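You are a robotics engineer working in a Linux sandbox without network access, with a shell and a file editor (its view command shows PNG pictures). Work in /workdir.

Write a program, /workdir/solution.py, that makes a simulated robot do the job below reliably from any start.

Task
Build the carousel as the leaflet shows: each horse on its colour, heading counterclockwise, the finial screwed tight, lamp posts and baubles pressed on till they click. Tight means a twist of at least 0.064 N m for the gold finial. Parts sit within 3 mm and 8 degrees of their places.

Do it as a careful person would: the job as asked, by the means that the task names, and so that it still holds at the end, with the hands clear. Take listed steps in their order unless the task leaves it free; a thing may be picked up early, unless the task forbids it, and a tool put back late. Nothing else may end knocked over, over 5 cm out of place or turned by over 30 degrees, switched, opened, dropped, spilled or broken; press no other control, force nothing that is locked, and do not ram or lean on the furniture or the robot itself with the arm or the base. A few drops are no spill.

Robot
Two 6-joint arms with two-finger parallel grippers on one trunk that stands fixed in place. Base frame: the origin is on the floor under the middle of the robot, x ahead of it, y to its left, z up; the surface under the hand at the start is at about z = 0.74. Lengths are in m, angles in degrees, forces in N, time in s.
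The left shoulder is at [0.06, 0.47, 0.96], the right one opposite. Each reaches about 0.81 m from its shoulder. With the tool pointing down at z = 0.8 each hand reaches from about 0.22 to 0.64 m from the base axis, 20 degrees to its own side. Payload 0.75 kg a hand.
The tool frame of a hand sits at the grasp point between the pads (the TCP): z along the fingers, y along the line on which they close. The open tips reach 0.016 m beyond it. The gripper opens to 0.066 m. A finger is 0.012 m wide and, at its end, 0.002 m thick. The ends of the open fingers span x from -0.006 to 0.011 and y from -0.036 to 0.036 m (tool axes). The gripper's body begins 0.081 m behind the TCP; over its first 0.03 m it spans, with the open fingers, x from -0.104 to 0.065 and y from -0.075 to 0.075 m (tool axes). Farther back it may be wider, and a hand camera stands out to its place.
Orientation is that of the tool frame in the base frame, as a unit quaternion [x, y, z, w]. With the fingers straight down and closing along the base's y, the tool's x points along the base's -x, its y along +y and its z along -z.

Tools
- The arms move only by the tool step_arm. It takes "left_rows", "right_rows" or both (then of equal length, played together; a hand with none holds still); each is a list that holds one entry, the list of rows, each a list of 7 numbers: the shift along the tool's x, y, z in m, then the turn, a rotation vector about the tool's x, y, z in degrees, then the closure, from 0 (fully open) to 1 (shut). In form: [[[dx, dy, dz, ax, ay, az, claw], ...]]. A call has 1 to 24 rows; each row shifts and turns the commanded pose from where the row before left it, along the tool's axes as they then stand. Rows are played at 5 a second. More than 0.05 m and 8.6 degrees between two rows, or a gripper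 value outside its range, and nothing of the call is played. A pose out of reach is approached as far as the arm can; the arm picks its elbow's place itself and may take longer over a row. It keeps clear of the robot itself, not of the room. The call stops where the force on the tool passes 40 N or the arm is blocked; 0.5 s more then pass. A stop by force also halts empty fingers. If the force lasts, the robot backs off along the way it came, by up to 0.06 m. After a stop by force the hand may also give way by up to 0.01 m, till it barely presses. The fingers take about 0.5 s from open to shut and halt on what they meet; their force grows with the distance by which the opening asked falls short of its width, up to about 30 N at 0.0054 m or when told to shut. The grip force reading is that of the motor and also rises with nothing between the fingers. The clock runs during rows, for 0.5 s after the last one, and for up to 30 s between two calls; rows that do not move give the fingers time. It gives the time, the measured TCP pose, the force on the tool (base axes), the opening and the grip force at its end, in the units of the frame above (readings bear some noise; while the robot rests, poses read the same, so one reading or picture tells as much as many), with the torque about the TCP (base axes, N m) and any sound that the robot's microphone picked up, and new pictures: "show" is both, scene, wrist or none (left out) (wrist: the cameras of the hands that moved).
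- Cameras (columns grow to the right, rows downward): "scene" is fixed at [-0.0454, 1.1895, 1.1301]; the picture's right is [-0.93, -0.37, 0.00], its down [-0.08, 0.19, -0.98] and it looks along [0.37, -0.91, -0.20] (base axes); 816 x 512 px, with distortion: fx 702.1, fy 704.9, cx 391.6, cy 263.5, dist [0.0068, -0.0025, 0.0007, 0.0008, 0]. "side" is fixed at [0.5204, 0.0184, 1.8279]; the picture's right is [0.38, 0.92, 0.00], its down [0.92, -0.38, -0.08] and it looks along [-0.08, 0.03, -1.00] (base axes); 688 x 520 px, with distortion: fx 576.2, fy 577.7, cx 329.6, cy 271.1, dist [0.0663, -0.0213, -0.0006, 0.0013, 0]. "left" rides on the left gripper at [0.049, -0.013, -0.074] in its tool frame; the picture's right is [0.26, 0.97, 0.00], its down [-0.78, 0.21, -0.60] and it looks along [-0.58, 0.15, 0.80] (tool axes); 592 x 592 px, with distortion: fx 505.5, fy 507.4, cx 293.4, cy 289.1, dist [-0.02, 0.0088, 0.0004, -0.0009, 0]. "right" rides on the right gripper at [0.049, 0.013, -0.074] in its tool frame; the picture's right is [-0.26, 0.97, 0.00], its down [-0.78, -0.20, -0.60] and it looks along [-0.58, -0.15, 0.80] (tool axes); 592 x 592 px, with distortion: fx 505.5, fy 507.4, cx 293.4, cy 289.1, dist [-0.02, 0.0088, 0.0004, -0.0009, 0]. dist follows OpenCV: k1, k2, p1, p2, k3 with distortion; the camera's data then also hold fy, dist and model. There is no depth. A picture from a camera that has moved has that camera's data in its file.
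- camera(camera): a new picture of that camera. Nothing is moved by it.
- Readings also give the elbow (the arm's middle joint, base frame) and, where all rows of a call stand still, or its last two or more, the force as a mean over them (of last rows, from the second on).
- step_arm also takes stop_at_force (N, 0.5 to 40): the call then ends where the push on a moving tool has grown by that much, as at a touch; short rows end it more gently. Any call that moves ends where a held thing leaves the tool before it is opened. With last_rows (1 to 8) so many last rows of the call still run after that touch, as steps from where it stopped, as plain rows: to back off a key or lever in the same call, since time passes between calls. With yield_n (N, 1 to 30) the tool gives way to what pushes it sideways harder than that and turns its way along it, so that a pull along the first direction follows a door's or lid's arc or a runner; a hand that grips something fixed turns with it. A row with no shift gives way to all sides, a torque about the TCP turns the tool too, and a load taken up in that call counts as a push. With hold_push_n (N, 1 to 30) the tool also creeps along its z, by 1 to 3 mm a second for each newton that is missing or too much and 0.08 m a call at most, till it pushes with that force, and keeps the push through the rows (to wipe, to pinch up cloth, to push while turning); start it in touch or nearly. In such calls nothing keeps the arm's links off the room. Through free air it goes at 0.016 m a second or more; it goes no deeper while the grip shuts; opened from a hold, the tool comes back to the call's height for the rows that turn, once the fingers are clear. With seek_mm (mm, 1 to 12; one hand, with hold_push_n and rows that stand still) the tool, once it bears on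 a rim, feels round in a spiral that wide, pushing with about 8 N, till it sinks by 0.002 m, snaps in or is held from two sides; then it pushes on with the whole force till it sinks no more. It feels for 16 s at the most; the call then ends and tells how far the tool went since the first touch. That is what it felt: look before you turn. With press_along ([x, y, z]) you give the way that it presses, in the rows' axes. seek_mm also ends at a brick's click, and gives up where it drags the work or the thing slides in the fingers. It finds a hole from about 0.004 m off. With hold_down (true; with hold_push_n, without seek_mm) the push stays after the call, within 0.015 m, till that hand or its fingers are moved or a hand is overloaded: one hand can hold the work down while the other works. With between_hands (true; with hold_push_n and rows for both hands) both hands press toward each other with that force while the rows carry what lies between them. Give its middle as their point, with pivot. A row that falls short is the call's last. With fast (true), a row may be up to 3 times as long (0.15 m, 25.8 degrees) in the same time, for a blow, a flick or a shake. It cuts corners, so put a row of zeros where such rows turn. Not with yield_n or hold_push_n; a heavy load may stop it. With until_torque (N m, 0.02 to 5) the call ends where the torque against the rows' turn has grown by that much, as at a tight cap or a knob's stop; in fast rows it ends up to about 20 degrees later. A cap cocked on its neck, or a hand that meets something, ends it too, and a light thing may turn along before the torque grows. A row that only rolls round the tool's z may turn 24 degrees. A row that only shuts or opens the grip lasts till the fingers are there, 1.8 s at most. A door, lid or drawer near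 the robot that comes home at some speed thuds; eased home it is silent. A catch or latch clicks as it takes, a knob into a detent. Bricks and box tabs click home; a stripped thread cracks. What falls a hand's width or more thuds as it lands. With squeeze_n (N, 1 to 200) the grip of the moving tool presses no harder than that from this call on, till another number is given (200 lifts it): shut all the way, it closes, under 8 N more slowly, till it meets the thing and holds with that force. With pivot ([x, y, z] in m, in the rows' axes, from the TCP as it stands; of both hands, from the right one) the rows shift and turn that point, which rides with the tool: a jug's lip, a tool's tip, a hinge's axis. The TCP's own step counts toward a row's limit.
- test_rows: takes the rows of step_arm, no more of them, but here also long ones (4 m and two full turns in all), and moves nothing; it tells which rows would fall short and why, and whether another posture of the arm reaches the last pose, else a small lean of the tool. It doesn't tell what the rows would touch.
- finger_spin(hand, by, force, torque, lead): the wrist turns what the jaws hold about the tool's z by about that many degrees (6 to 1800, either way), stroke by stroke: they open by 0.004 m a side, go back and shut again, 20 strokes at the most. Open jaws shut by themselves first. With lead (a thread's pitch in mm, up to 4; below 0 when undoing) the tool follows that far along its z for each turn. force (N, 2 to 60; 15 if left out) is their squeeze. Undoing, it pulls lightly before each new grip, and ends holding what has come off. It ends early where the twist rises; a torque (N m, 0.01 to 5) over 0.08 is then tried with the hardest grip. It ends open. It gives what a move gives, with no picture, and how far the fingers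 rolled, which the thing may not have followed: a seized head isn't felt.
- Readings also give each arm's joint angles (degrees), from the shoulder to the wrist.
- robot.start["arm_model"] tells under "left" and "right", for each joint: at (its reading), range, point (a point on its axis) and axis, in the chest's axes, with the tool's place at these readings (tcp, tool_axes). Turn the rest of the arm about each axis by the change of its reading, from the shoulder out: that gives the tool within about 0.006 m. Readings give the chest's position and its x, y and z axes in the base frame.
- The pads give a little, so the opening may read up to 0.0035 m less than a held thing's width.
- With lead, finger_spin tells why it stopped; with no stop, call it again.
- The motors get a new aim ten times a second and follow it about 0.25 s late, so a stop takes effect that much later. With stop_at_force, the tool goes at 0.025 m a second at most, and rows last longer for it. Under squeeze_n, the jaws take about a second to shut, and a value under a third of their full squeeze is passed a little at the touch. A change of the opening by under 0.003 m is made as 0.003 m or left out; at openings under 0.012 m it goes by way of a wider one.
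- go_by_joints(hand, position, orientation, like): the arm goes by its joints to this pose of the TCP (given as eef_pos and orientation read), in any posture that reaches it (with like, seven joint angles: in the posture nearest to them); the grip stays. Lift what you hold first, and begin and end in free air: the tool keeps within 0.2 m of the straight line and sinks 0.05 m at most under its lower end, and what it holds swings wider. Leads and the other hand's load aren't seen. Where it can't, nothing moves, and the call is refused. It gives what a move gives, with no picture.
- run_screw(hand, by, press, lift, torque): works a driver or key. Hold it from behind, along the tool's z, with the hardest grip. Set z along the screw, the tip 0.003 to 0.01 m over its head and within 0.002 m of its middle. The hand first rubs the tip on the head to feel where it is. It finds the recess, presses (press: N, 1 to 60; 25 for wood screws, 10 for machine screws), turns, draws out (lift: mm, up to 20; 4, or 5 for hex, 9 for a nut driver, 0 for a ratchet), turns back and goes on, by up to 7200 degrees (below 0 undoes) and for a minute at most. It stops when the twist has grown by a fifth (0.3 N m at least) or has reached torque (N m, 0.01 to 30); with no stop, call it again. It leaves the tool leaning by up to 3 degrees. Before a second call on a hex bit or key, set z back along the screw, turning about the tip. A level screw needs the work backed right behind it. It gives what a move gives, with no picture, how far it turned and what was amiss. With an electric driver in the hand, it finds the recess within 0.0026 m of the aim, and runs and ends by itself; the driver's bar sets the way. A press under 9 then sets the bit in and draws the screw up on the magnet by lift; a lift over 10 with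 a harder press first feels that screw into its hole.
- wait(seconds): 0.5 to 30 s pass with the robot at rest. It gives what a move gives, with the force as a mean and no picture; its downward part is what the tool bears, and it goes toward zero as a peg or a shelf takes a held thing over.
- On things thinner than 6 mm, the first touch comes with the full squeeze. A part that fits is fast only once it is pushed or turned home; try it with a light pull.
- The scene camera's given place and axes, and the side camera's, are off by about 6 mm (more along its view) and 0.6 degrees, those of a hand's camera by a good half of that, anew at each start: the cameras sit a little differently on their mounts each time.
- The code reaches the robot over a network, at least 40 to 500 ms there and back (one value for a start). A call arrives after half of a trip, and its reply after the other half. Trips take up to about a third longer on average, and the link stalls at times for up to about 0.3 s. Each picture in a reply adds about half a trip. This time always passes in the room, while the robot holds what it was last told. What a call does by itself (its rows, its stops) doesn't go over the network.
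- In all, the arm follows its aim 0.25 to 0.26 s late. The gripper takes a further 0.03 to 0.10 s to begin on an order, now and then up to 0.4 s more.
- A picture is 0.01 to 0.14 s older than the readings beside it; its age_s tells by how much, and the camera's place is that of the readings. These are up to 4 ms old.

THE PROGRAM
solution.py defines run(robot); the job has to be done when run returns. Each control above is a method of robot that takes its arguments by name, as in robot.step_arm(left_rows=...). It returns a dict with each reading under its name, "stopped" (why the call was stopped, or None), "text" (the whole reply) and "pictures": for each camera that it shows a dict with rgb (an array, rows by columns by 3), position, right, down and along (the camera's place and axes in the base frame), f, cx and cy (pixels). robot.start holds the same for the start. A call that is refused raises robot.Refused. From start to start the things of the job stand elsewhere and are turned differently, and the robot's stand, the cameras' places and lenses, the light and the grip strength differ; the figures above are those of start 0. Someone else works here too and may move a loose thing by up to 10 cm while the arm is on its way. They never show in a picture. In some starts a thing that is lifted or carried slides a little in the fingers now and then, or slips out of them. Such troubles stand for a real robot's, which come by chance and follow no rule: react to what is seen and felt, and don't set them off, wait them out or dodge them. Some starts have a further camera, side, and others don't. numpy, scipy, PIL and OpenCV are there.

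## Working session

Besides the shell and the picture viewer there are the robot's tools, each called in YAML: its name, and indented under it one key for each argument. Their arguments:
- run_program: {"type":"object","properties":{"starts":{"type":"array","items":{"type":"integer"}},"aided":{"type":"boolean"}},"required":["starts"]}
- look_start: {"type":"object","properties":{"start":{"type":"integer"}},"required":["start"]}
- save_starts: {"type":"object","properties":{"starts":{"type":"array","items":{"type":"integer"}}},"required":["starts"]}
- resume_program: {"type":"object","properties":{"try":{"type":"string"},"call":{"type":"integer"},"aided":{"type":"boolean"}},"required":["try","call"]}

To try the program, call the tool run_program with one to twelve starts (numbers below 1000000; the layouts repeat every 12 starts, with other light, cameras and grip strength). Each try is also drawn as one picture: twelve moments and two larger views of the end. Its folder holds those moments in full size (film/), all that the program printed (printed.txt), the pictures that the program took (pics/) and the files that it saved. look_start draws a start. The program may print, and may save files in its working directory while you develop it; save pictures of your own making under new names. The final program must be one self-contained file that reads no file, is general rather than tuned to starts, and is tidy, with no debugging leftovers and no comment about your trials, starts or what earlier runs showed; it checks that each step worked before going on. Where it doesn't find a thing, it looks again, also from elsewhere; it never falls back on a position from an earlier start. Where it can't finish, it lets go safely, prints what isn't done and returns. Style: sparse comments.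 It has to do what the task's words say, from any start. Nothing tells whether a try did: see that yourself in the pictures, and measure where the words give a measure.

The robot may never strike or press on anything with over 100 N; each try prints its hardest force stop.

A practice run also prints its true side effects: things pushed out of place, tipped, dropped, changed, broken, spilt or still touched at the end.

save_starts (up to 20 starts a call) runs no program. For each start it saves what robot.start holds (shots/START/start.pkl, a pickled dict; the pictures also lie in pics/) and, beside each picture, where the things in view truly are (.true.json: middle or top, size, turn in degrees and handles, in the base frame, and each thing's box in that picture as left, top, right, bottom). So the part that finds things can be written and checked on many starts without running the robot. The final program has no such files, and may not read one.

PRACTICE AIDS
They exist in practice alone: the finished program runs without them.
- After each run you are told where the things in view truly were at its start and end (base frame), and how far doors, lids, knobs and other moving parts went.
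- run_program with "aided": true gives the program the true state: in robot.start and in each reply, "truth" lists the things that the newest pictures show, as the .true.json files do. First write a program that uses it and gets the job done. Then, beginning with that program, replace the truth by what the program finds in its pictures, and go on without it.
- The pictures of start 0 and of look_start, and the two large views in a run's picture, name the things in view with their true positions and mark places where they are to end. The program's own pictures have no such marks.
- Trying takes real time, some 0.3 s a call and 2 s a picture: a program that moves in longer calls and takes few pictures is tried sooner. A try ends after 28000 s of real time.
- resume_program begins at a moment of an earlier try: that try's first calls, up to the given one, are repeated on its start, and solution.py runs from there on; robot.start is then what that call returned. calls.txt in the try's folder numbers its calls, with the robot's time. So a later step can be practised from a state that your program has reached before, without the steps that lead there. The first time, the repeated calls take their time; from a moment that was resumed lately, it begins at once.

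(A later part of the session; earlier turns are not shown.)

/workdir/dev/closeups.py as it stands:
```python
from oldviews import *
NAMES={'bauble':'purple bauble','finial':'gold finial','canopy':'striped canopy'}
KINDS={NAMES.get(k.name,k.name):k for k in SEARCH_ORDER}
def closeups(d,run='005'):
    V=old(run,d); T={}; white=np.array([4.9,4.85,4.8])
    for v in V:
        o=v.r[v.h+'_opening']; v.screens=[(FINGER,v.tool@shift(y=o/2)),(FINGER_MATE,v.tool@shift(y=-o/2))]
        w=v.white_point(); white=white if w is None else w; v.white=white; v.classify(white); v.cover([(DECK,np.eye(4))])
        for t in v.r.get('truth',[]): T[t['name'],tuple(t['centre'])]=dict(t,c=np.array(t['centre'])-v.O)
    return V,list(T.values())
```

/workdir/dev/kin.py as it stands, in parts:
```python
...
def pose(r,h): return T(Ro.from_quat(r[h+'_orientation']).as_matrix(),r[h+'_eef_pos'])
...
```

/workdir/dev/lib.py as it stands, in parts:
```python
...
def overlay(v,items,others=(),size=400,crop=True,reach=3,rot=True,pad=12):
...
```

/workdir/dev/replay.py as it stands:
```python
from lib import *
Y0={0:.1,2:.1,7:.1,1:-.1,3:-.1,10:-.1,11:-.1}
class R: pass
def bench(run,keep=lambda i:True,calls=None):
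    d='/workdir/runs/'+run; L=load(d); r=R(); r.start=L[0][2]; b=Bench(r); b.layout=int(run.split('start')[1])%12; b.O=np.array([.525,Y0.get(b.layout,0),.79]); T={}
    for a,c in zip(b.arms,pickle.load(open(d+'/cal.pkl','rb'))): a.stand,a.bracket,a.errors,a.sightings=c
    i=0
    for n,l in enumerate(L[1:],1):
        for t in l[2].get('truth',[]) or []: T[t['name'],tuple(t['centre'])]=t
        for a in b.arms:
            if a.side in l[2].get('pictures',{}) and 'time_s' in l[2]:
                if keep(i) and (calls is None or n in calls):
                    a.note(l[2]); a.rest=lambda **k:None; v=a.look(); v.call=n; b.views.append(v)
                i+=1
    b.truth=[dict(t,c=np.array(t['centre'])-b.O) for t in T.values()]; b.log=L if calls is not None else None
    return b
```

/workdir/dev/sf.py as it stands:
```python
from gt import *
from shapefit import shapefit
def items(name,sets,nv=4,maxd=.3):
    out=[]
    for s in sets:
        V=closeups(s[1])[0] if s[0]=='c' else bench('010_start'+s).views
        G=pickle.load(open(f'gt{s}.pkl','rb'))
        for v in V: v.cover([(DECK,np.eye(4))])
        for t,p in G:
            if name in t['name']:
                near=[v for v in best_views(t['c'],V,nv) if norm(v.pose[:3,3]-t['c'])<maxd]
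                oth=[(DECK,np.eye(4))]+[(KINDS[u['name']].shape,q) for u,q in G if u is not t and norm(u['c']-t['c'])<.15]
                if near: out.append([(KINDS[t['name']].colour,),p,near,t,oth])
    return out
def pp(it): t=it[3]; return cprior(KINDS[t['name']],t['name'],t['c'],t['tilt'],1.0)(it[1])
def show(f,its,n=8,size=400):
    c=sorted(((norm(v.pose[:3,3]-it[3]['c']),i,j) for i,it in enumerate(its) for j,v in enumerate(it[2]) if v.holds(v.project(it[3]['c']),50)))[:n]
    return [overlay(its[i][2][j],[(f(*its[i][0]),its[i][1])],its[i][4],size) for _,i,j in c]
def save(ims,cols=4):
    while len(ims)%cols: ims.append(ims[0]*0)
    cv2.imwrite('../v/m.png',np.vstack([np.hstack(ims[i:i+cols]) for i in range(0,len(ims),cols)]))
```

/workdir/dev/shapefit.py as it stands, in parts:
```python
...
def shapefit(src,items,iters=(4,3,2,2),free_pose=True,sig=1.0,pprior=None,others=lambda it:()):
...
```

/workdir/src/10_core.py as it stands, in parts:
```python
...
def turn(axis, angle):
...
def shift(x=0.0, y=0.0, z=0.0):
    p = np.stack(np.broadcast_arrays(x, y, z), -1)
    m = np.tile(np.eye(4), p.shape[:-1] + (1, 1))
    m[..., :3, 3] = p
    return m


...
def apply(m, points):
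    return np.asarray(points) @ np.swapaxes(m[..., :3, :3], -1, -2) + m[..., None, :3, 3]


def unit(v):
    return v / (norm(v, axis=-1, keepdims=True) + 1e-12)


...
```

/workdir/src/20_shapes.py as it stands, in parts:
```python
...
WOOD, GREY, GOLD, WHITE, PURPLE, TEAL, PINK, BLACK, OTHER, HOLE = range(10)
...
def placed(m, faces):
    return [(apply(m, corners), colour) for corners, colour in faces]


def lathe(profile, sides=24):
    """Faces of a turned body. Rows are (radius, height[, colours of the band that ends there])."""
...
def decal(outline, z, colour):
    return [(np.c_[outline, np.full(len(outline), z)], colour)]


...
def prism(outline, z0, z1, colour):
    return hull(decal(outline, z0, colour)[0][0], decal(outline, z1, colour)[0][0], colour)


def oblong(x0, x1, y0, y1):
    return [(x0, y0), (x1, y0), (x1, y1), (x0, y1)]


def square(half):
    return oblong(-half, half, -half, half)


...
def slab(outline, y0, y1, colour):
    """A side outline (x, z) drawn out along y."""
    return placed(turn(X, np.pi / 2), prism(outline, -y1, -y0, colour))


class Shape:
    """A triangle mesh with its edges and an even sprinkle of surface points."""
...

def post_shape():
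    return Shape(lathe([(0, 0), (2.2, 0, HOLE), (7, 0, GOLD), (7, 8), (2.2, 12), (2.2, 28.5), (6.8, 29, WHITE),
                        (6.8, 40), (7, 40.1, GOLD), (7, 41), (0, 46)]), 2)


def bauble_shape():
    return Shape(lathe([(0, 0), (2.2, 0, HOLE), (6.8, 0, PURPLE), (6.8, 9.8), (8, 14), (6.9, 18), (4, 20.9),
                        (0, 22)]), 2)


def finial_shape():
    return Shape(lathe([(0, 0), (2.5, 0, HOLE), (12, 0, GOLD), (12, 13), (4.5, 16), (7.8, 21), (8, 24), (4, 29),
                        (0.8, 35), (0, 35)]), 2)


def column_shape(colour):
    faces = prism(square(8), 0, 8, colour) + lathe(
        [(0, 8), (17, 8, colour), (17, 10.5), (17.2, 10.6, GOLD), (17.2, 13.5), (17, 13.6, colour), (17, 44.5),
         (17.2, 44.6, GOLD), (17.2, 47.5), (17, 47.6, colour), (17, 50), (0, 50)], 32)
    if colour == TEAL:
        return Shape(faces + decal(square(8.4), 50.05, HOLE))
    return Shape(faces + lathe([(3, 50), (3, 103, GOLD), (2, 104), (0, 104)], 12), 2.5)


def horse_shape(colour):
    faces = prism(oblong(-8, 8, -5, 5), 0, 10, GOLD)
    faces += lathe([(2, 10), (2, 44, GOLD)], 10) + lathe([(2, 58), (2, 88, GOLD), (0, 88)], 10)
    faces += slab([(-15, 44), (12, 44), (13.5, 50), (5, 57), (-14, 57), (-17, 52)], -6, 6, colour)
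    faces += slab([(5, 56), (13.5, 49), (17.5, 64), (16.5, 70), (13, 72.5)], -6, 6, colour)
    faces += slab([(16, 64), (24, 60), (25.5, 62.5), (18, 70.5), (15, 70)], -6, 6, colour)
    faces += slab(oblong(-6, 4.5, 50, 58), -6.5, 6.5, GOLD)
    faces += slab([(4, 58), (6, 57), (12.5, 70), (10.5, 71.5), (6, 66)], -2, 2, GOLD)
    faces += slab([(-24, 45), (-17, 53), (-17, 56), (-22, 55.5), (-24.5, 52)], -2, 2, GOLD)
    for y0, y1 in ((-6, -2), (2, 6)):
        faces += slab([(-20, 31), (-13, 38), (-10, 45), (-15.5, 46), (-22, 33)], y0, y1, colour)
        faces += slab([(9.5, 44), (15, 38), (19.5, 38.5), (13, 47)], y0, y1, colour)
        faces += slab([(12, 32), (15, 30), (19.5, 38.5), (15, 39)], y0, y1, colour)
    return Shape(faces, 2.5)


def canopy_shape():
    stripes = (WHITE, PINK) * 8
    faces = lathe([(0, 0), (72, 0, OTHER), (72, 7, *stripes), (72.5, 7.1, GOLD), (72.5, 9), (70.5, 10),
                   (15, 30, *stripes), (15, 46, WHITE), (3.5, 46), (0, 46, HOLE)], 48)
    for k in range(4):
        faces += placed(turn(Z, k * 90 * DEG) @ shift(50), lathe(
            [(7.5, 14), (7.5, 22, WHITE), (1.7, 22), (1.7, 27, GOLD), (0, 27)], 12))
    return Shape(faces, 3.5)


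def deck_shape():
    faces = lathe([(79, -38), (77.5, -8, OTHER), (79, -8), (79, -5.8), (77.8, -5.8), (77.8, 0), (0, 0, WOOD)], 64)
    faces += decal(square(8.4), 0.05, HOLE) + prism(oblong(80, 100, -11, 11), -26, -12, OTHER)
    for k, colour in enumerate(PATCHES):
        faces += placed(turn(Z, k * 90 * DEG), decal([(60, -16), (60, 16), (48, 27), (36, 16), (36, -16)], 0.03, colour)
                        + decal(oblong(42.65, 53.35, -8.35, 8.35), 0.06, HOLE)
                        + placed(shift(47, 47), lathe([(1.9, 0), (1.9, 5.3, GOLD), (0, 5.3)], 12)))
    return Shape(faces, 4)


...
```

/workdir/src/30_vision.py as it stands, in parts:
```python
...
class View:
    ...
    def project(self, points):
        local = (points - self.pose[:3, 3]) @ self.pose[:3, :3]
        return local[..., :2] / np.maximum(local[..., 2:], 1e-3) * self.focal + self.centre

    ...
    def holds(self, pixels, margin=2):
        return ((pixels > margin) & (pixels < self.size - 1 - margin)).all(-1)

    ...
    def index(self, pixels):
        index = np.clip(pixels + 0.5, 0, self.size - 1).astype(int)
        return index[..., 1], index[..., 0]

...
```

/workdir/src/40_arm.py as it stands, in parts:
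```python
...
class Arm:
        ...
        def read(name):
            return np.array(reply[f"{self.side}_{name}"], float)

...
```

View /workdir/v/m.png

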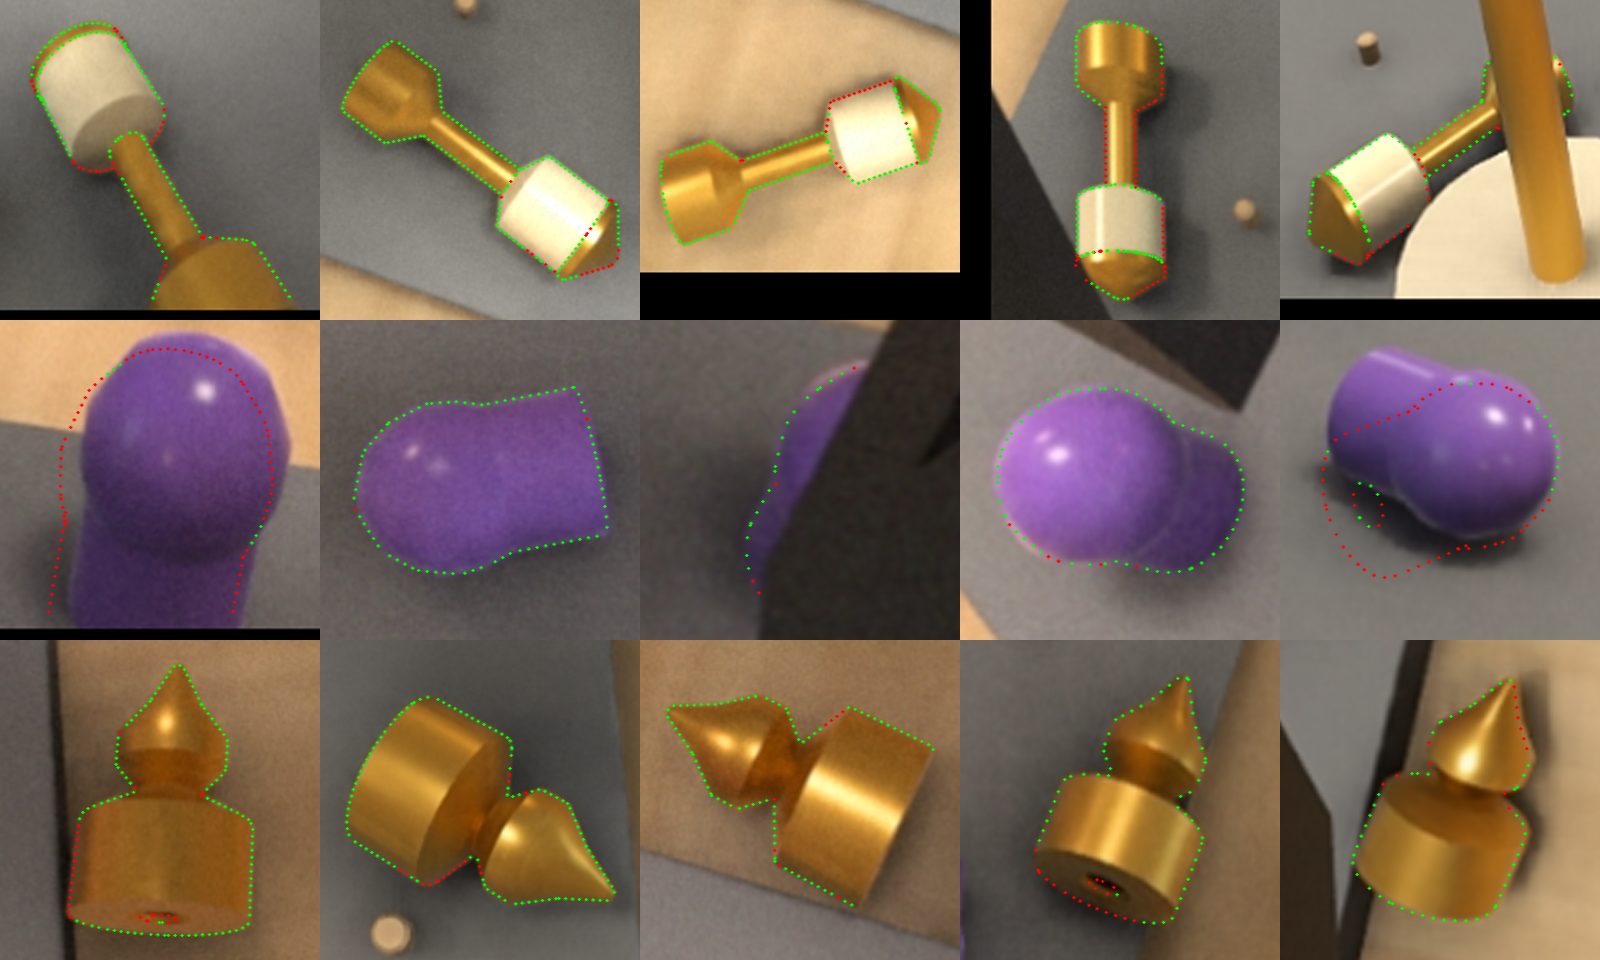

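```bash
cd /workdir/dev; cat > t14.py <<'E'
from sf import *
S=['c0','c1','0','1','2','3','4','5','9','11']
ims=[]
col='''def f(colour):
    R=<17.0>
    faces = prism(square(<8.0>), 0, <8.0a>, colour) + lathe(
        [(0, <8.0a>), (R-1, <8.0a>, colour), (R,<9.0>), (R, <10.5>), (R+.2, <10.5>+.05, GOLD), (R+.2, <13.5>), (R, <13.5>+.05, colour), (R, <44.5>),
         (R+.2, <44.5>+.05, GOLD), (R+.2, <47.5>), (R, <47.5>+.05, colour), (R, <49.0>), (R-1,<50.0>), (0, <50.0>)], 32)
    if colour == TEAL:
        return Shape(faces + decal(square(<8.4>), <50.0>+.05, HOLE))
    return Shape(faces + lathe([(<3.0>, <50.0>), (<3.0>, 103, GOLD), (2, <104.0>), (0, <104.0>)], 12), 2.5)'''
for name in ('lower column','upper column'):
    its=items(name,S); print(name,len(its)); f=shapefit(col,its,pprior=pp,others=lambda it:it[4]); ims+=show(f,its,4,400)
its=items('canopy',S); ims+=show(lambda c:CANOPY.shape,its,4,400)
save(ims,4)
E
rm -f ../v/m.png; time python3 t14.py
```

```text
lower column 3
reach 4 met 0.45
reach 3 met 0.52
reach 2 met 0.53
reach 2 met 0.53
17.0=16.92(0.04)  8.0=8.00(1.00)  8.0a=8.00(1.00)  9.0=9.00(0.77)  10.5=10.83(0.53)  13.5=14.68(0.42)  44.5=44.50(0.36)  47.5=47.86(0.36)  49.0=49.06(0.48)  50.0=49.73(0.36)  8.4=8.43(0.07)  3.0=3.00(1.00)  104.0=104.00(1.00)
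upper column 7
reach 4 met 0.60
reach 3 met 0.71
reach 2 met 0.74
reach 2 met 0.74
17.0=17.16(0.04)  8.0=7.85(0.19)  8.0a=9.42(0.28)  9.0=9.85(0.35)  10.5=11.52(0.18)  13.5=14.55(0.18)  44.5=44.63(0.18)  47.5=47.62(0.18)  49.0=49.66(0.23)  50.0=49.81(0.19)  8.4=8.40(1.00)  3.0=2.90(0.03)  104.0=103.77(0.28)
real	1m1.114s
user	1m6.149s
sys	0m3.029s
```

View /workdir/v/m.png

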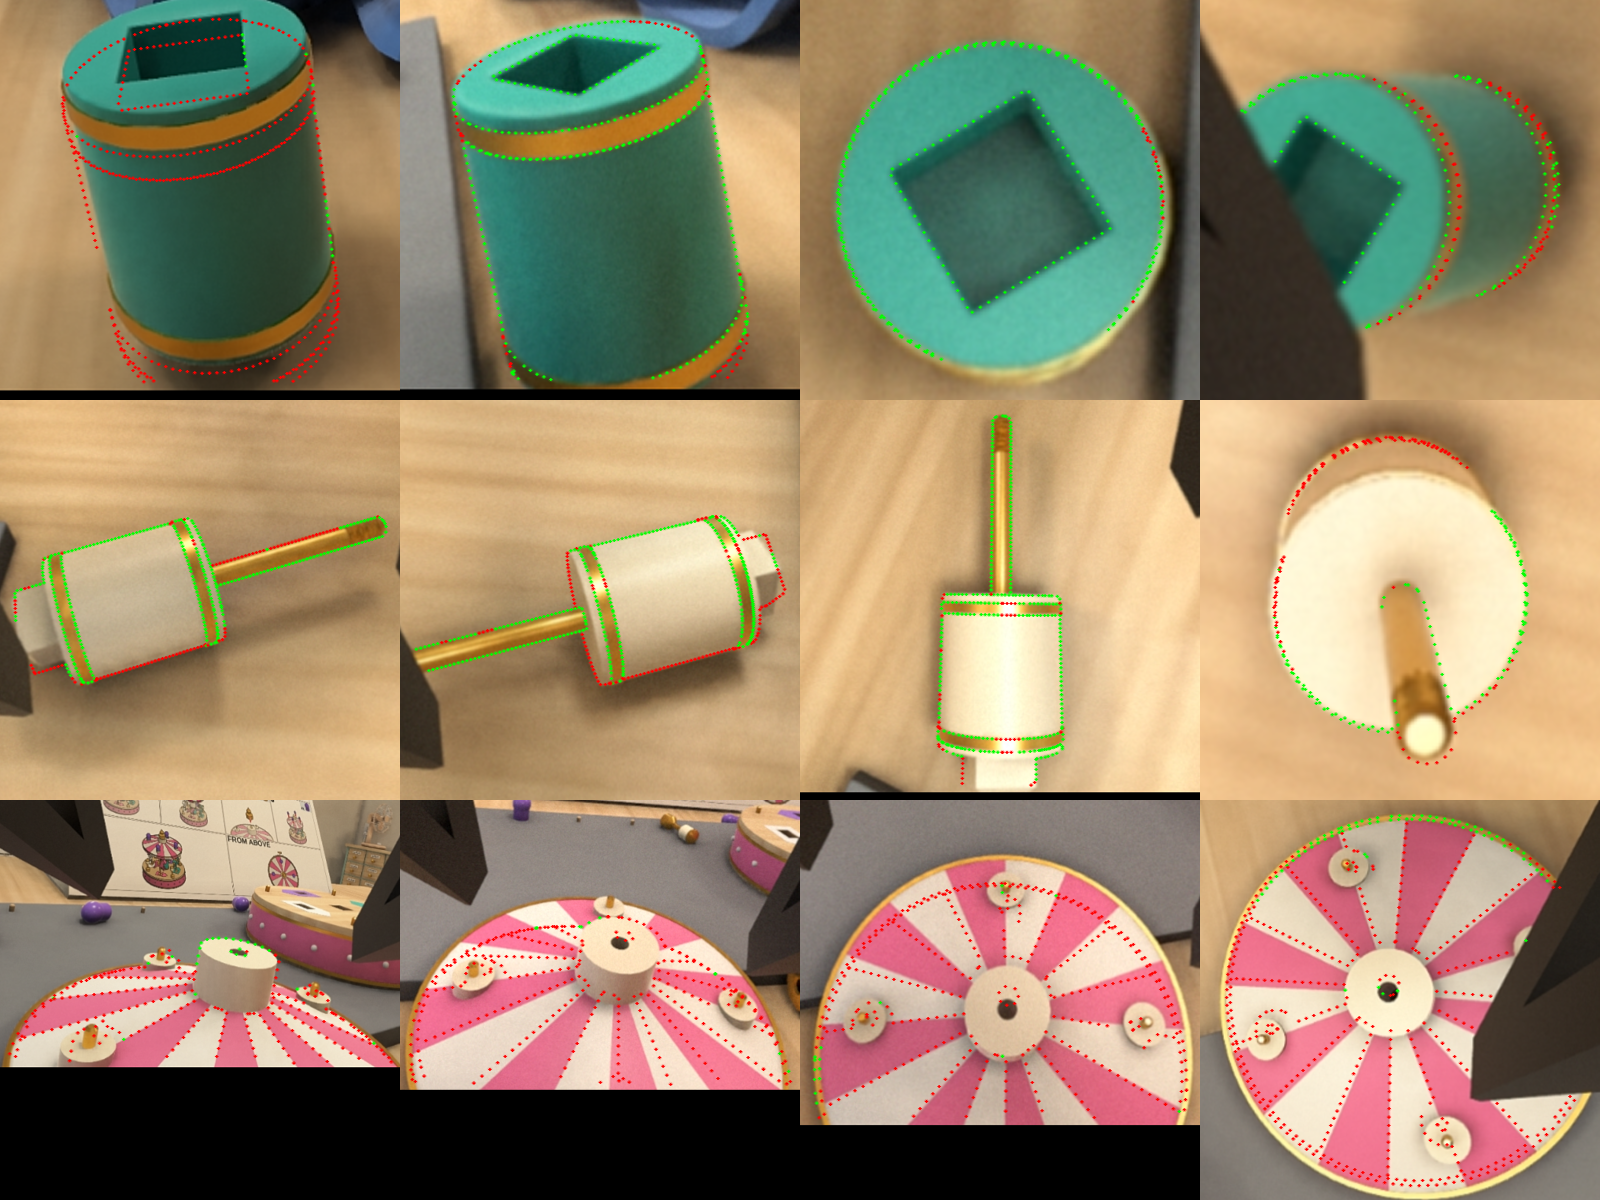

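```bash
cd /workdir; python3 - <<'E'
import re
s=open('src/20_shapes.py').read()
a=s.index('def post_shape'); b=s.index('def horse_shape')
s=s[:a]+'''def post_shape():
    return Shape(lathe([(0, 0), (2.2, 0, HOLE), (6.8, 0, GOLD), (6.8, 8), (2.3, 12), (2.3, 27), (6.5, 29, WHITE),
                        (6.5, 40), (6.8, 40.05, GOLD), (6.8, 41.5), (1, 45.7), (0, 46)]), 2)


def bauble_shape():
    return Shape(lathe([(0, 0), (2.2, 0, HOLE), (7, 0, PURPLE), (7, 9), (7.8, 11.3), (8.15, 14), (7.1, 18),
                        (4.7, 20.9), (0, 22.6)]), 2)


def finial_shape():
    return Shape(lathe([(0, 0), (2.7, 0, HOLE), (11.9, 0, GOLD), (11.9, 12), (4, 16), (7.8, 20), (7.8, 24), (3.9, 29),
                        (0.7, 35), (0, 35)]), 2)


def column_shape(colour):
    faces = prism(square(8), 0, 9, colour) + lathe(
        [(0, 9), (16, 9, colour), (17, 10), (17, 11.45), (17.2, 11.5, GOLD), (17.2, 14.5), (17, 14.55, colour),
         (17, 44.5), (17.2, 44.55, GOLD), (17.2, 47.55), (17, 47.6, colour), (17, 49), (16, 50), (0, 50)], 32)
    if colour == TEAL:
        return Shape(faces + decal(square(8.4), 50.05, HOLE))
    return Shape(faces + lathe([(2.9, 50), (2.9, 103, GOLD), (2, 104), (0, 104)], 12), 2.5)


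'''+s[b:]
s=s.replace("stripes = (WHITE, PINK) * 8","stripes = (PINK, WHITE) * 8")
open('src/20_shapes.py','w').write(s)
E
cd dev; export OMP_NUM_THREADS=1 OPENBLAS_NUM_THREADS=1; (python3 gt.py c0 0 1 2 3 4 5 & python3 gt.py c1 6 7 8 9 10 11; wait) | grep -o "stc[0-9.]*" | tr '\n' ' '
cat > t15.py <<'E'
from sf import *
S=['c0','c1','0','1','2','3','4','5','9','11']
ims=[]
src='''def f(c):
    stripes = (PINK, WHITE) * 8
    faces = lathe([(0, 0), (<72.0>, 0, OTHER), (<72.0>, <7.0>, *stripes), (<72.5>, <7.0>+.05, GOLD), (<72.5>, <9.0>), (<70.5>, <10.0>),
                   (<15.0>, <30.0>, *stripes), (<15.0>, <46.0>, WHITE), (<3.5>, <46.0>), (0, <46.0>, HOLE)], 48)
    for k in range(4):
        faces += placed(turn(Z, k * 90 * DEG) @ shift(<50.0>), lathe(
            [(<7.5>, 14), (<7.5>, <22.0>, WHITE), (<1.8>, <22.0>), (<1.8>, <27.0>, GOLD), (0, <27.0>)], 12))
    return Shape(faces, 3.5)'''
its=items('canopy',S,4,.36); print(len(its)); f=shapefit(src,its,iters=(6,4,3,2,2),pprior=pp,sig=2); ims+=show(f,its,6,530)
save(ims,3)
E
rm -f ../v/m.png; time python3 t15.py
```

```text
stc0.56 stc0.46 stc0.47 stc0.46 stc0.46 stc0.49 stc0.49 stc0.49 stc0.51 stc0.43 stc0.48 stc0.44 stc0.47 stc0.47 10
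reach 6 met 0.45
reach 4 met 0.68
reach 3 met 0.76
reach 2 met 0.79
reach 2 met 0.80
72.0=72.90(0.07)  7.0=9.05(0.34)  72.5=75.23(0.07)  9.0=8.75(0.58)  70.5=72.92(0.03)  10.0=9.03(0.29)  15.0=15.01(0.06)  30.0=29.62(0.29)  46.0=45.62(0.31)  3.5=3.34(0.08)  50.0=53.79(0.08)  7.5=7.87(0.08)  22.0=21.37(0.38)  1.8=1.92(0.08)  27.0=25.90(0.44)
real	0m35.327s
user	0m35.332s
sys	0m1.005s
```

View /workdir/v/m.png

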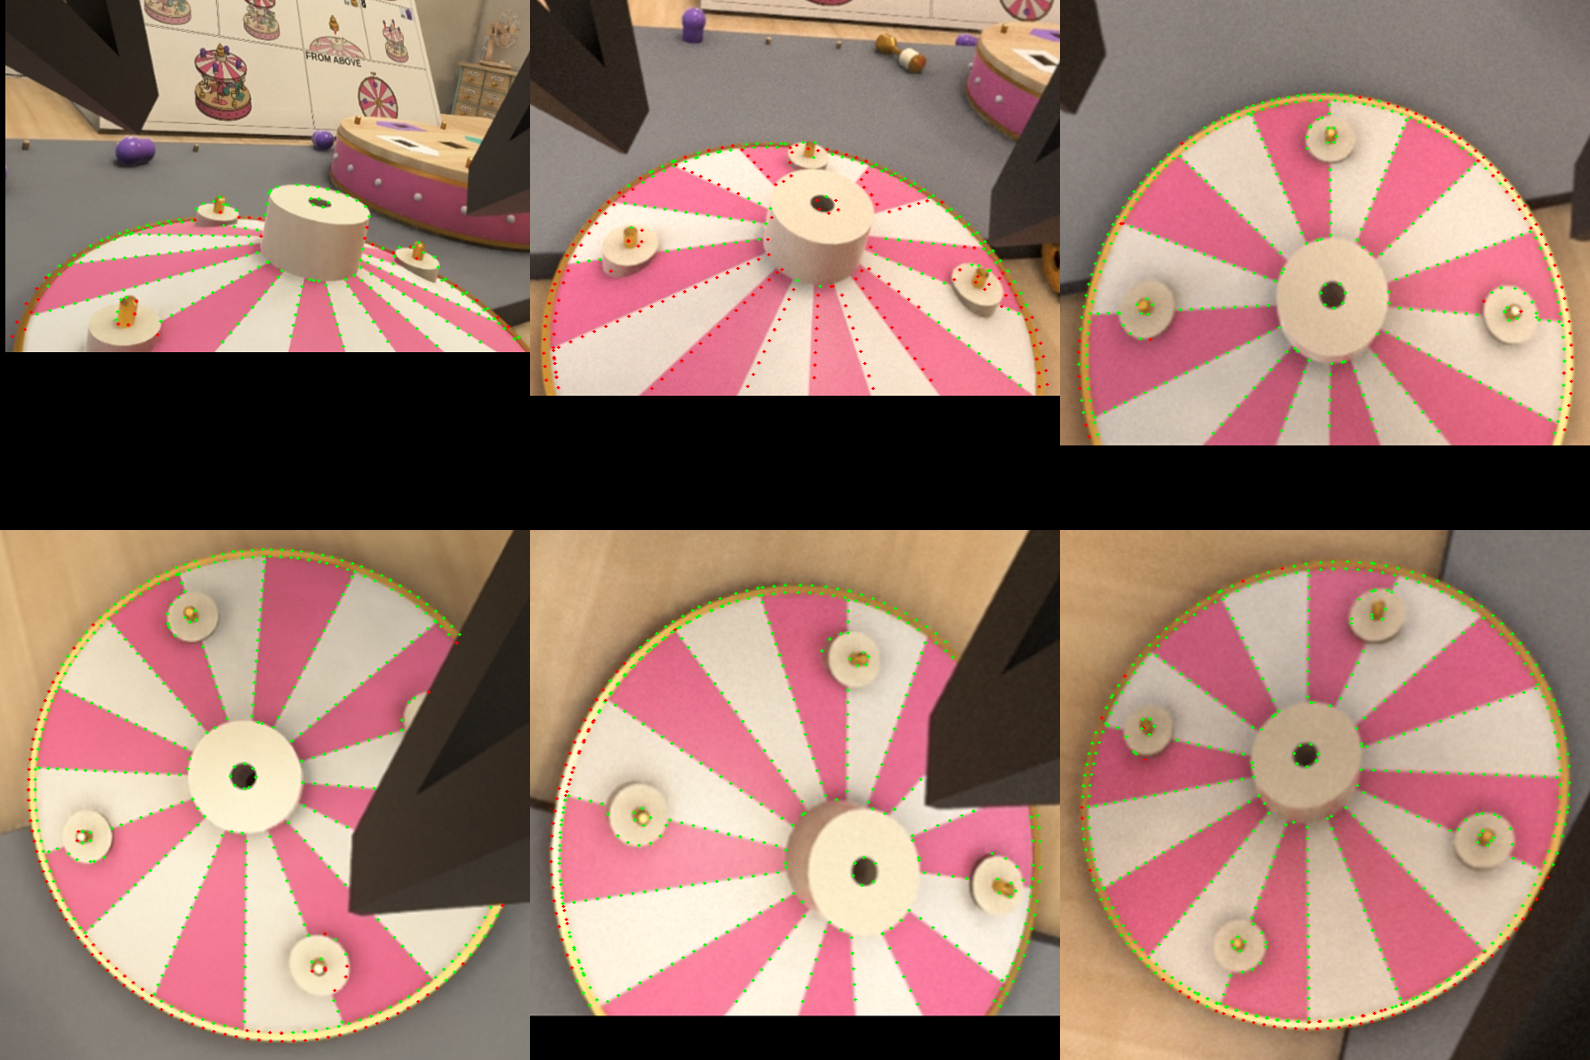

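```bash
cd /workdir; python3 - <<'E'
s=open('src/20_shapes.py').read()
a=s.index('def canopy_shape'); b=s.index('def deck_shape')
s=s[:a]+'''def canopy_shape():
    stripes = (PINK, WHITE) * 8
    faces = lathe([(0, 0), (72.5, 0, OTHER), (72.5, 6, *stripes), (75.1, 7.3, GOLD), (75, 8.9), (72.9, 9.4),
                   (15, 30, *stripes), (15, 46, WHITE), (3.35, 46), (0, 46, HOLE)], 48)
    for k in range(4):
        faces += placed(turn(Z, k * 90 * DEG) @ shift(54), lathe(
            [(7.9, 13), (7.9, 21.7, WHITE), (1.9, 21.7), (1.9, 26.5, GOLD), (0, 26.5)], 12))
    return Shape(faces, 3.5)


'''+s[b:]
open('src/20_shapes.py','w').write(s)
E
cd dev; cat > t16.py <<'E'
from sf import *
S=['c0','c1','0','1','2','3','4','5','6','7','8','9','10','11']
its=items('horse',S,6,.3); print(len(its))
c=[]
for it in its:
    for v in it[2]:
        d=v.pose[:3,3]-it[3]['c']; side=abs(unit(d)@it[1][:3,1])
        if v.holds(v.project(apply(it[1],np.array([[0,0,0],[0,0,.088]]))),5).all(): c.append((side/norm(d),it,v))
c.sort(key=lambda x:-x[0])
ims=[overlay(v,[(KINDS[it[3]['name']].shape,it[1])],it[4],530) for _,it,v in c[:6]]
save(ims,3); pickle.dump(its,open('horse_items.pkl','wb')) if 0 else 0
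E
rm -f ../v/m.png; time python3 t16.py
```

```text
46
real	0m26.227s
user	0m26.385s
sys	0m1.914s
```

View /workdir/v/m.png

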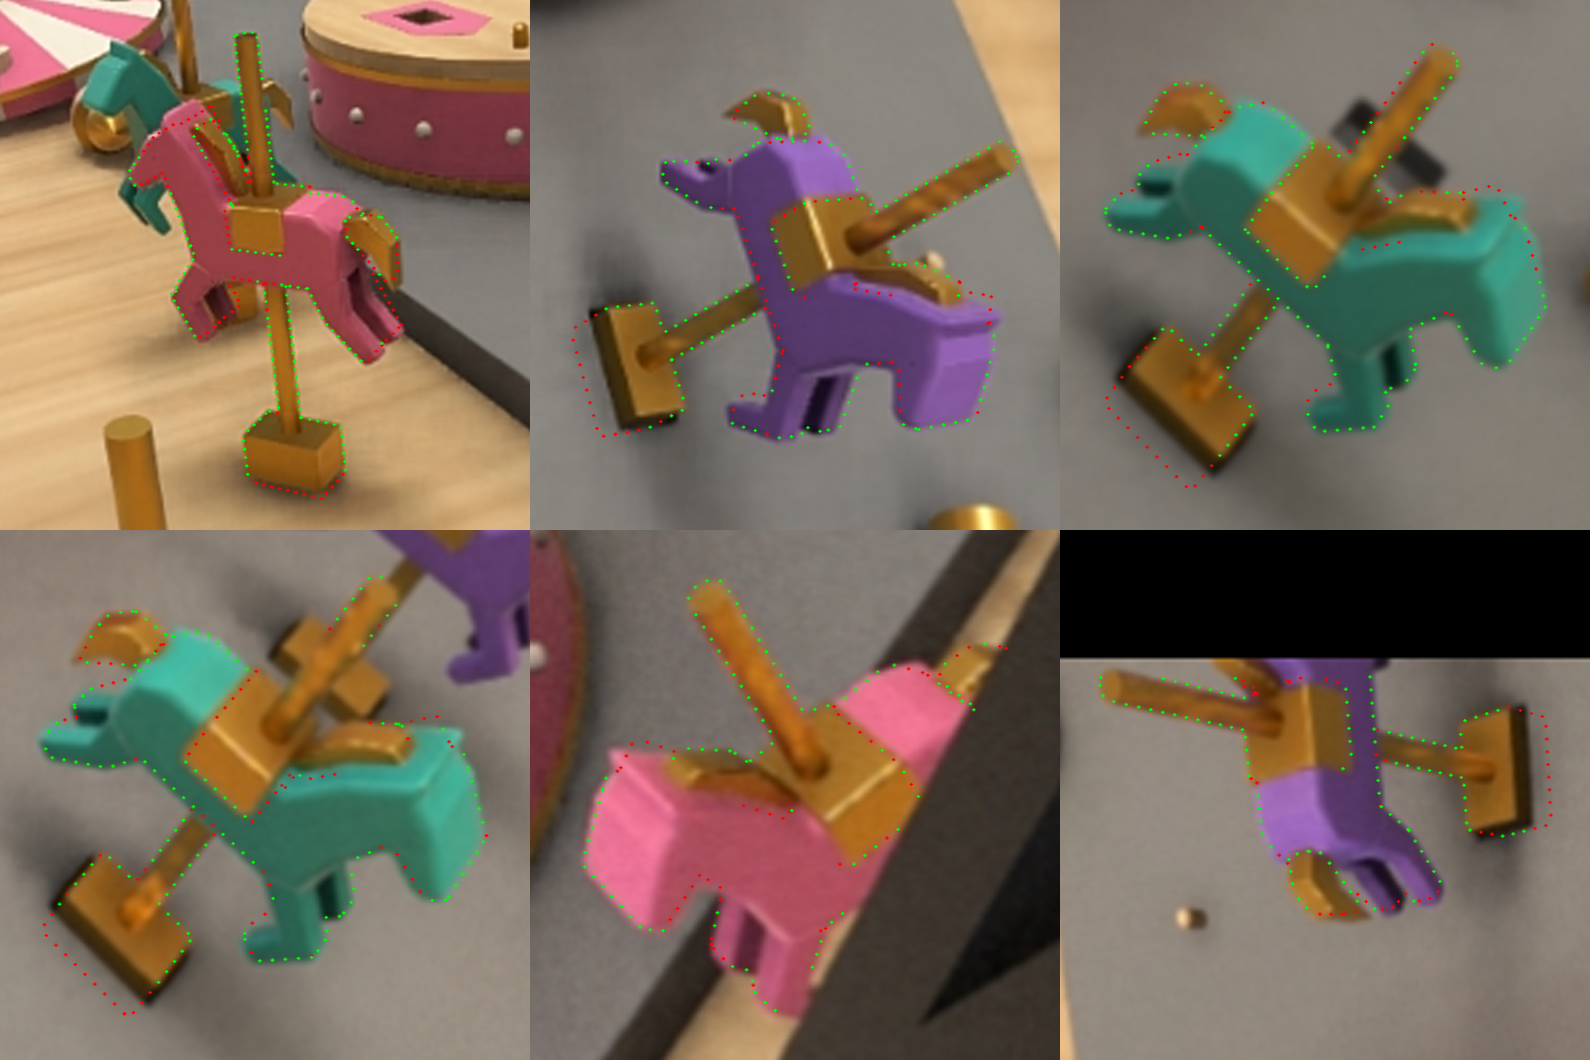

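```bash
cd /workdir/dev; cat > t16.py <<'E'
from sf import *
S=['c0','c1','0','1','2','3','4','5','6','7','8','9','10','11']
its=items('horse',S,4,.28); its=[it for it in its if it[0][0]!=WHITE]; print(len(its))
src='''def f(colour):
    W=<5.8>
    faces = prism(oblong(-<8.0>, <8.0>, -<5.0>, <5.0>), 0, <10.0>, GOLD)
    faces += lathe([(<2.0>, <10.0>), (<2.0>, 44, GOLD)], 10) + lathe([(<2.0>, 58), (<2.0>, <88.0>, GOLD), (0, <88.0>)], 10)
    faces += slab([(-<15.0>, <44.0>), (<12.0>, <44.0a>), (<13.5>, <50.0>), (5, <57.0>), (-<13.0>, <57.0a>), (-<17.0>, <52.0>)], -W, W, colour)
    faces += slab([(<5.0a>, 56), (<13.5>, <50.0>), (<17.5>, <64.0>), (<16.5>, <70.0>), (<13.0a>, <72.5>), (<9.0>,<66.0>)], -W, W, colour)
    faces += slab([(<17.5>-1, <64.0>), (<23.5>, <60.0>), (<25.5>, <62.5>), (<18.0>, <70.0a>), (15, <70.0a>-.3)], -W, W, colour)
    faces += slab(oblong(-<6.0>, <4.5>, <50.0b>, <58.0>), -<6.5>, <6.5>, GOLD)
    faces += slab([(<3.5>, 58), (7, 58), (12, <70.0b>), (<9.5>, <70.0b>), (<5.0b>, <65.0>)], -<1.8>, <1.8>, GOLD)
    faces += slab([(-<24.0>, <45.0>), (-<17.0a>, <52.0a>), (-16, <55.5>), (-<21.5>, <55.5a>), (-<24.5>, <52.0b>)], -<1.8>, <1.8>, GOLD)
    for y0, y1 in ((-W, -<2.0a>), (<2.0a>, W)):
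        faces += slab([(-<19.5>, <31.0>), (-<13.0b>, <37.0>), (-<10.0a>, 45), (-<15.5>, 46), (-<22.0>, <33.0>)], y0, y1, colour)
        faces += slab([(<8.5>, 44), (<15.0a>, <38.0>), (<19.5a>, <38.5>), (<13.0c>, 47)], y0, y1, colour)
        faces += slab([(<12.0a>, <32.0>), (<15.0b>, <30.0>), (<19.5a>, <38.5>), (<15.0a>, <38.0>)], y0, y1, colour)
    return Shape(faces, 2.5)'''
oth=lambda it:it[4]+[(TRAY,np.eye(4))]
f=shapefit(src,its,iters=(4,3,2,2),pprior=pp,others=oth,sig=.8)
c=[]
for it in its:
    for v in it[2]:
        d=v.pose[:3,3]-it[3]['c']; side=abs(unit(d)@it[1][:3,1])
        if v.holds(v.project(apply(it[1],np.array([[0,0,0],[0,0,.088]]))),5).all(): c.append((side/norm(d),it,v))
c.sort(key=lambda x:-x[0])
ims=[overlay(v,[(f(*it[0]),it[1])],oth(it),530) for _,it,v in c[:3]]
save(ims,3)
E
rm -f ../v/m.png; time python3 t16.py
```

```text
31
reach 4 met 0.60
reach 3 met 0.76
reach 2 met 0.79
reach 2 met 0.79
5.8=6.06(0.03)  8.0=7.90(0.07)  5.0=4.66(0.07)  10.0=10.55(0.24)  2.0=1.91(0.03)  88.0=87.86(0.18)  15.0=15.35(0.40)  44.0=43.33(0.26)  12.0=12.44(0.48)  44.0a=43.16(0.23)  13.5=13.31(0.36)  50.0=50.13(0.72)  57.0=57.49(0.51)  13.0=12.44(0.44)  57.0a=57.19(0.22)  17.0=17.04(0.11)  52.0=53.92(0.26)  5.0a=4.00(0.10)  17.5=17.62(0.26)  64.0=63.13(0.40)  16.5=16.66(0.36)  70.0=70.59(0.53)  13.0a=14.10(0.34)  72.5=71.65(0.38)  9.0=9.61(0.46)  66.0=65.59(0.66)  23.5=22.99(0.35)  60.0=59.54(0.30)  25.5=25.43(0.06)  62.5=62.04(0.19)  18.0=18.70(0.31)  70.0a=70.34(0.30)  6.0=6.54(0.07)  4.5=3.62(0.08)  50.0b=49.96(0.17)  58.0=58.04(0.16)  6.5=6.51(0.06)  3.5=3.61(0.38)  70.0b=70.90(0.23)  9.5=9.85(0.34)  5.0b=5.45(0.34)  65.0=65.13(0.57)  1.8=2.13(0.04)  24.0=24.86(0.17)  45.0=44.67(0.41)  17.0a=17.70(0.45)  52.0a=52.44(0.60)  55.5=55.73(0.27)  21.5=21.11(0.33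)  55.5a=56.29(0.29)  24.5=24.81(0.14)  52.0b=51.76(0.38)  2.0a=2.22(0.08)  19.5=19.75(0.44)  31.0=31.07(0.38)  13.0b=13.23(0.42)  37.0=37.31(0.56)  10.0a=9.39(0.34)  15.5=14.53(0.49)  22.0=22.43(0.09)  33.0=31.63(0.26)  8.5=8.19(0.45)  15.0a=15.34(0.49)  38.0=37.78(0.53)  19.5a=19.70(0.09)  38.5=37.63(0.21)  13.0c=12.66(0.49)  12.0a=12.37(0.15)  32.0=30.80(0.42)  15.0b=14.84(0.34)  30.0=29.93(0.46)
real	0m41.555s
user	0m45.825s
sys	0m1.567s
```

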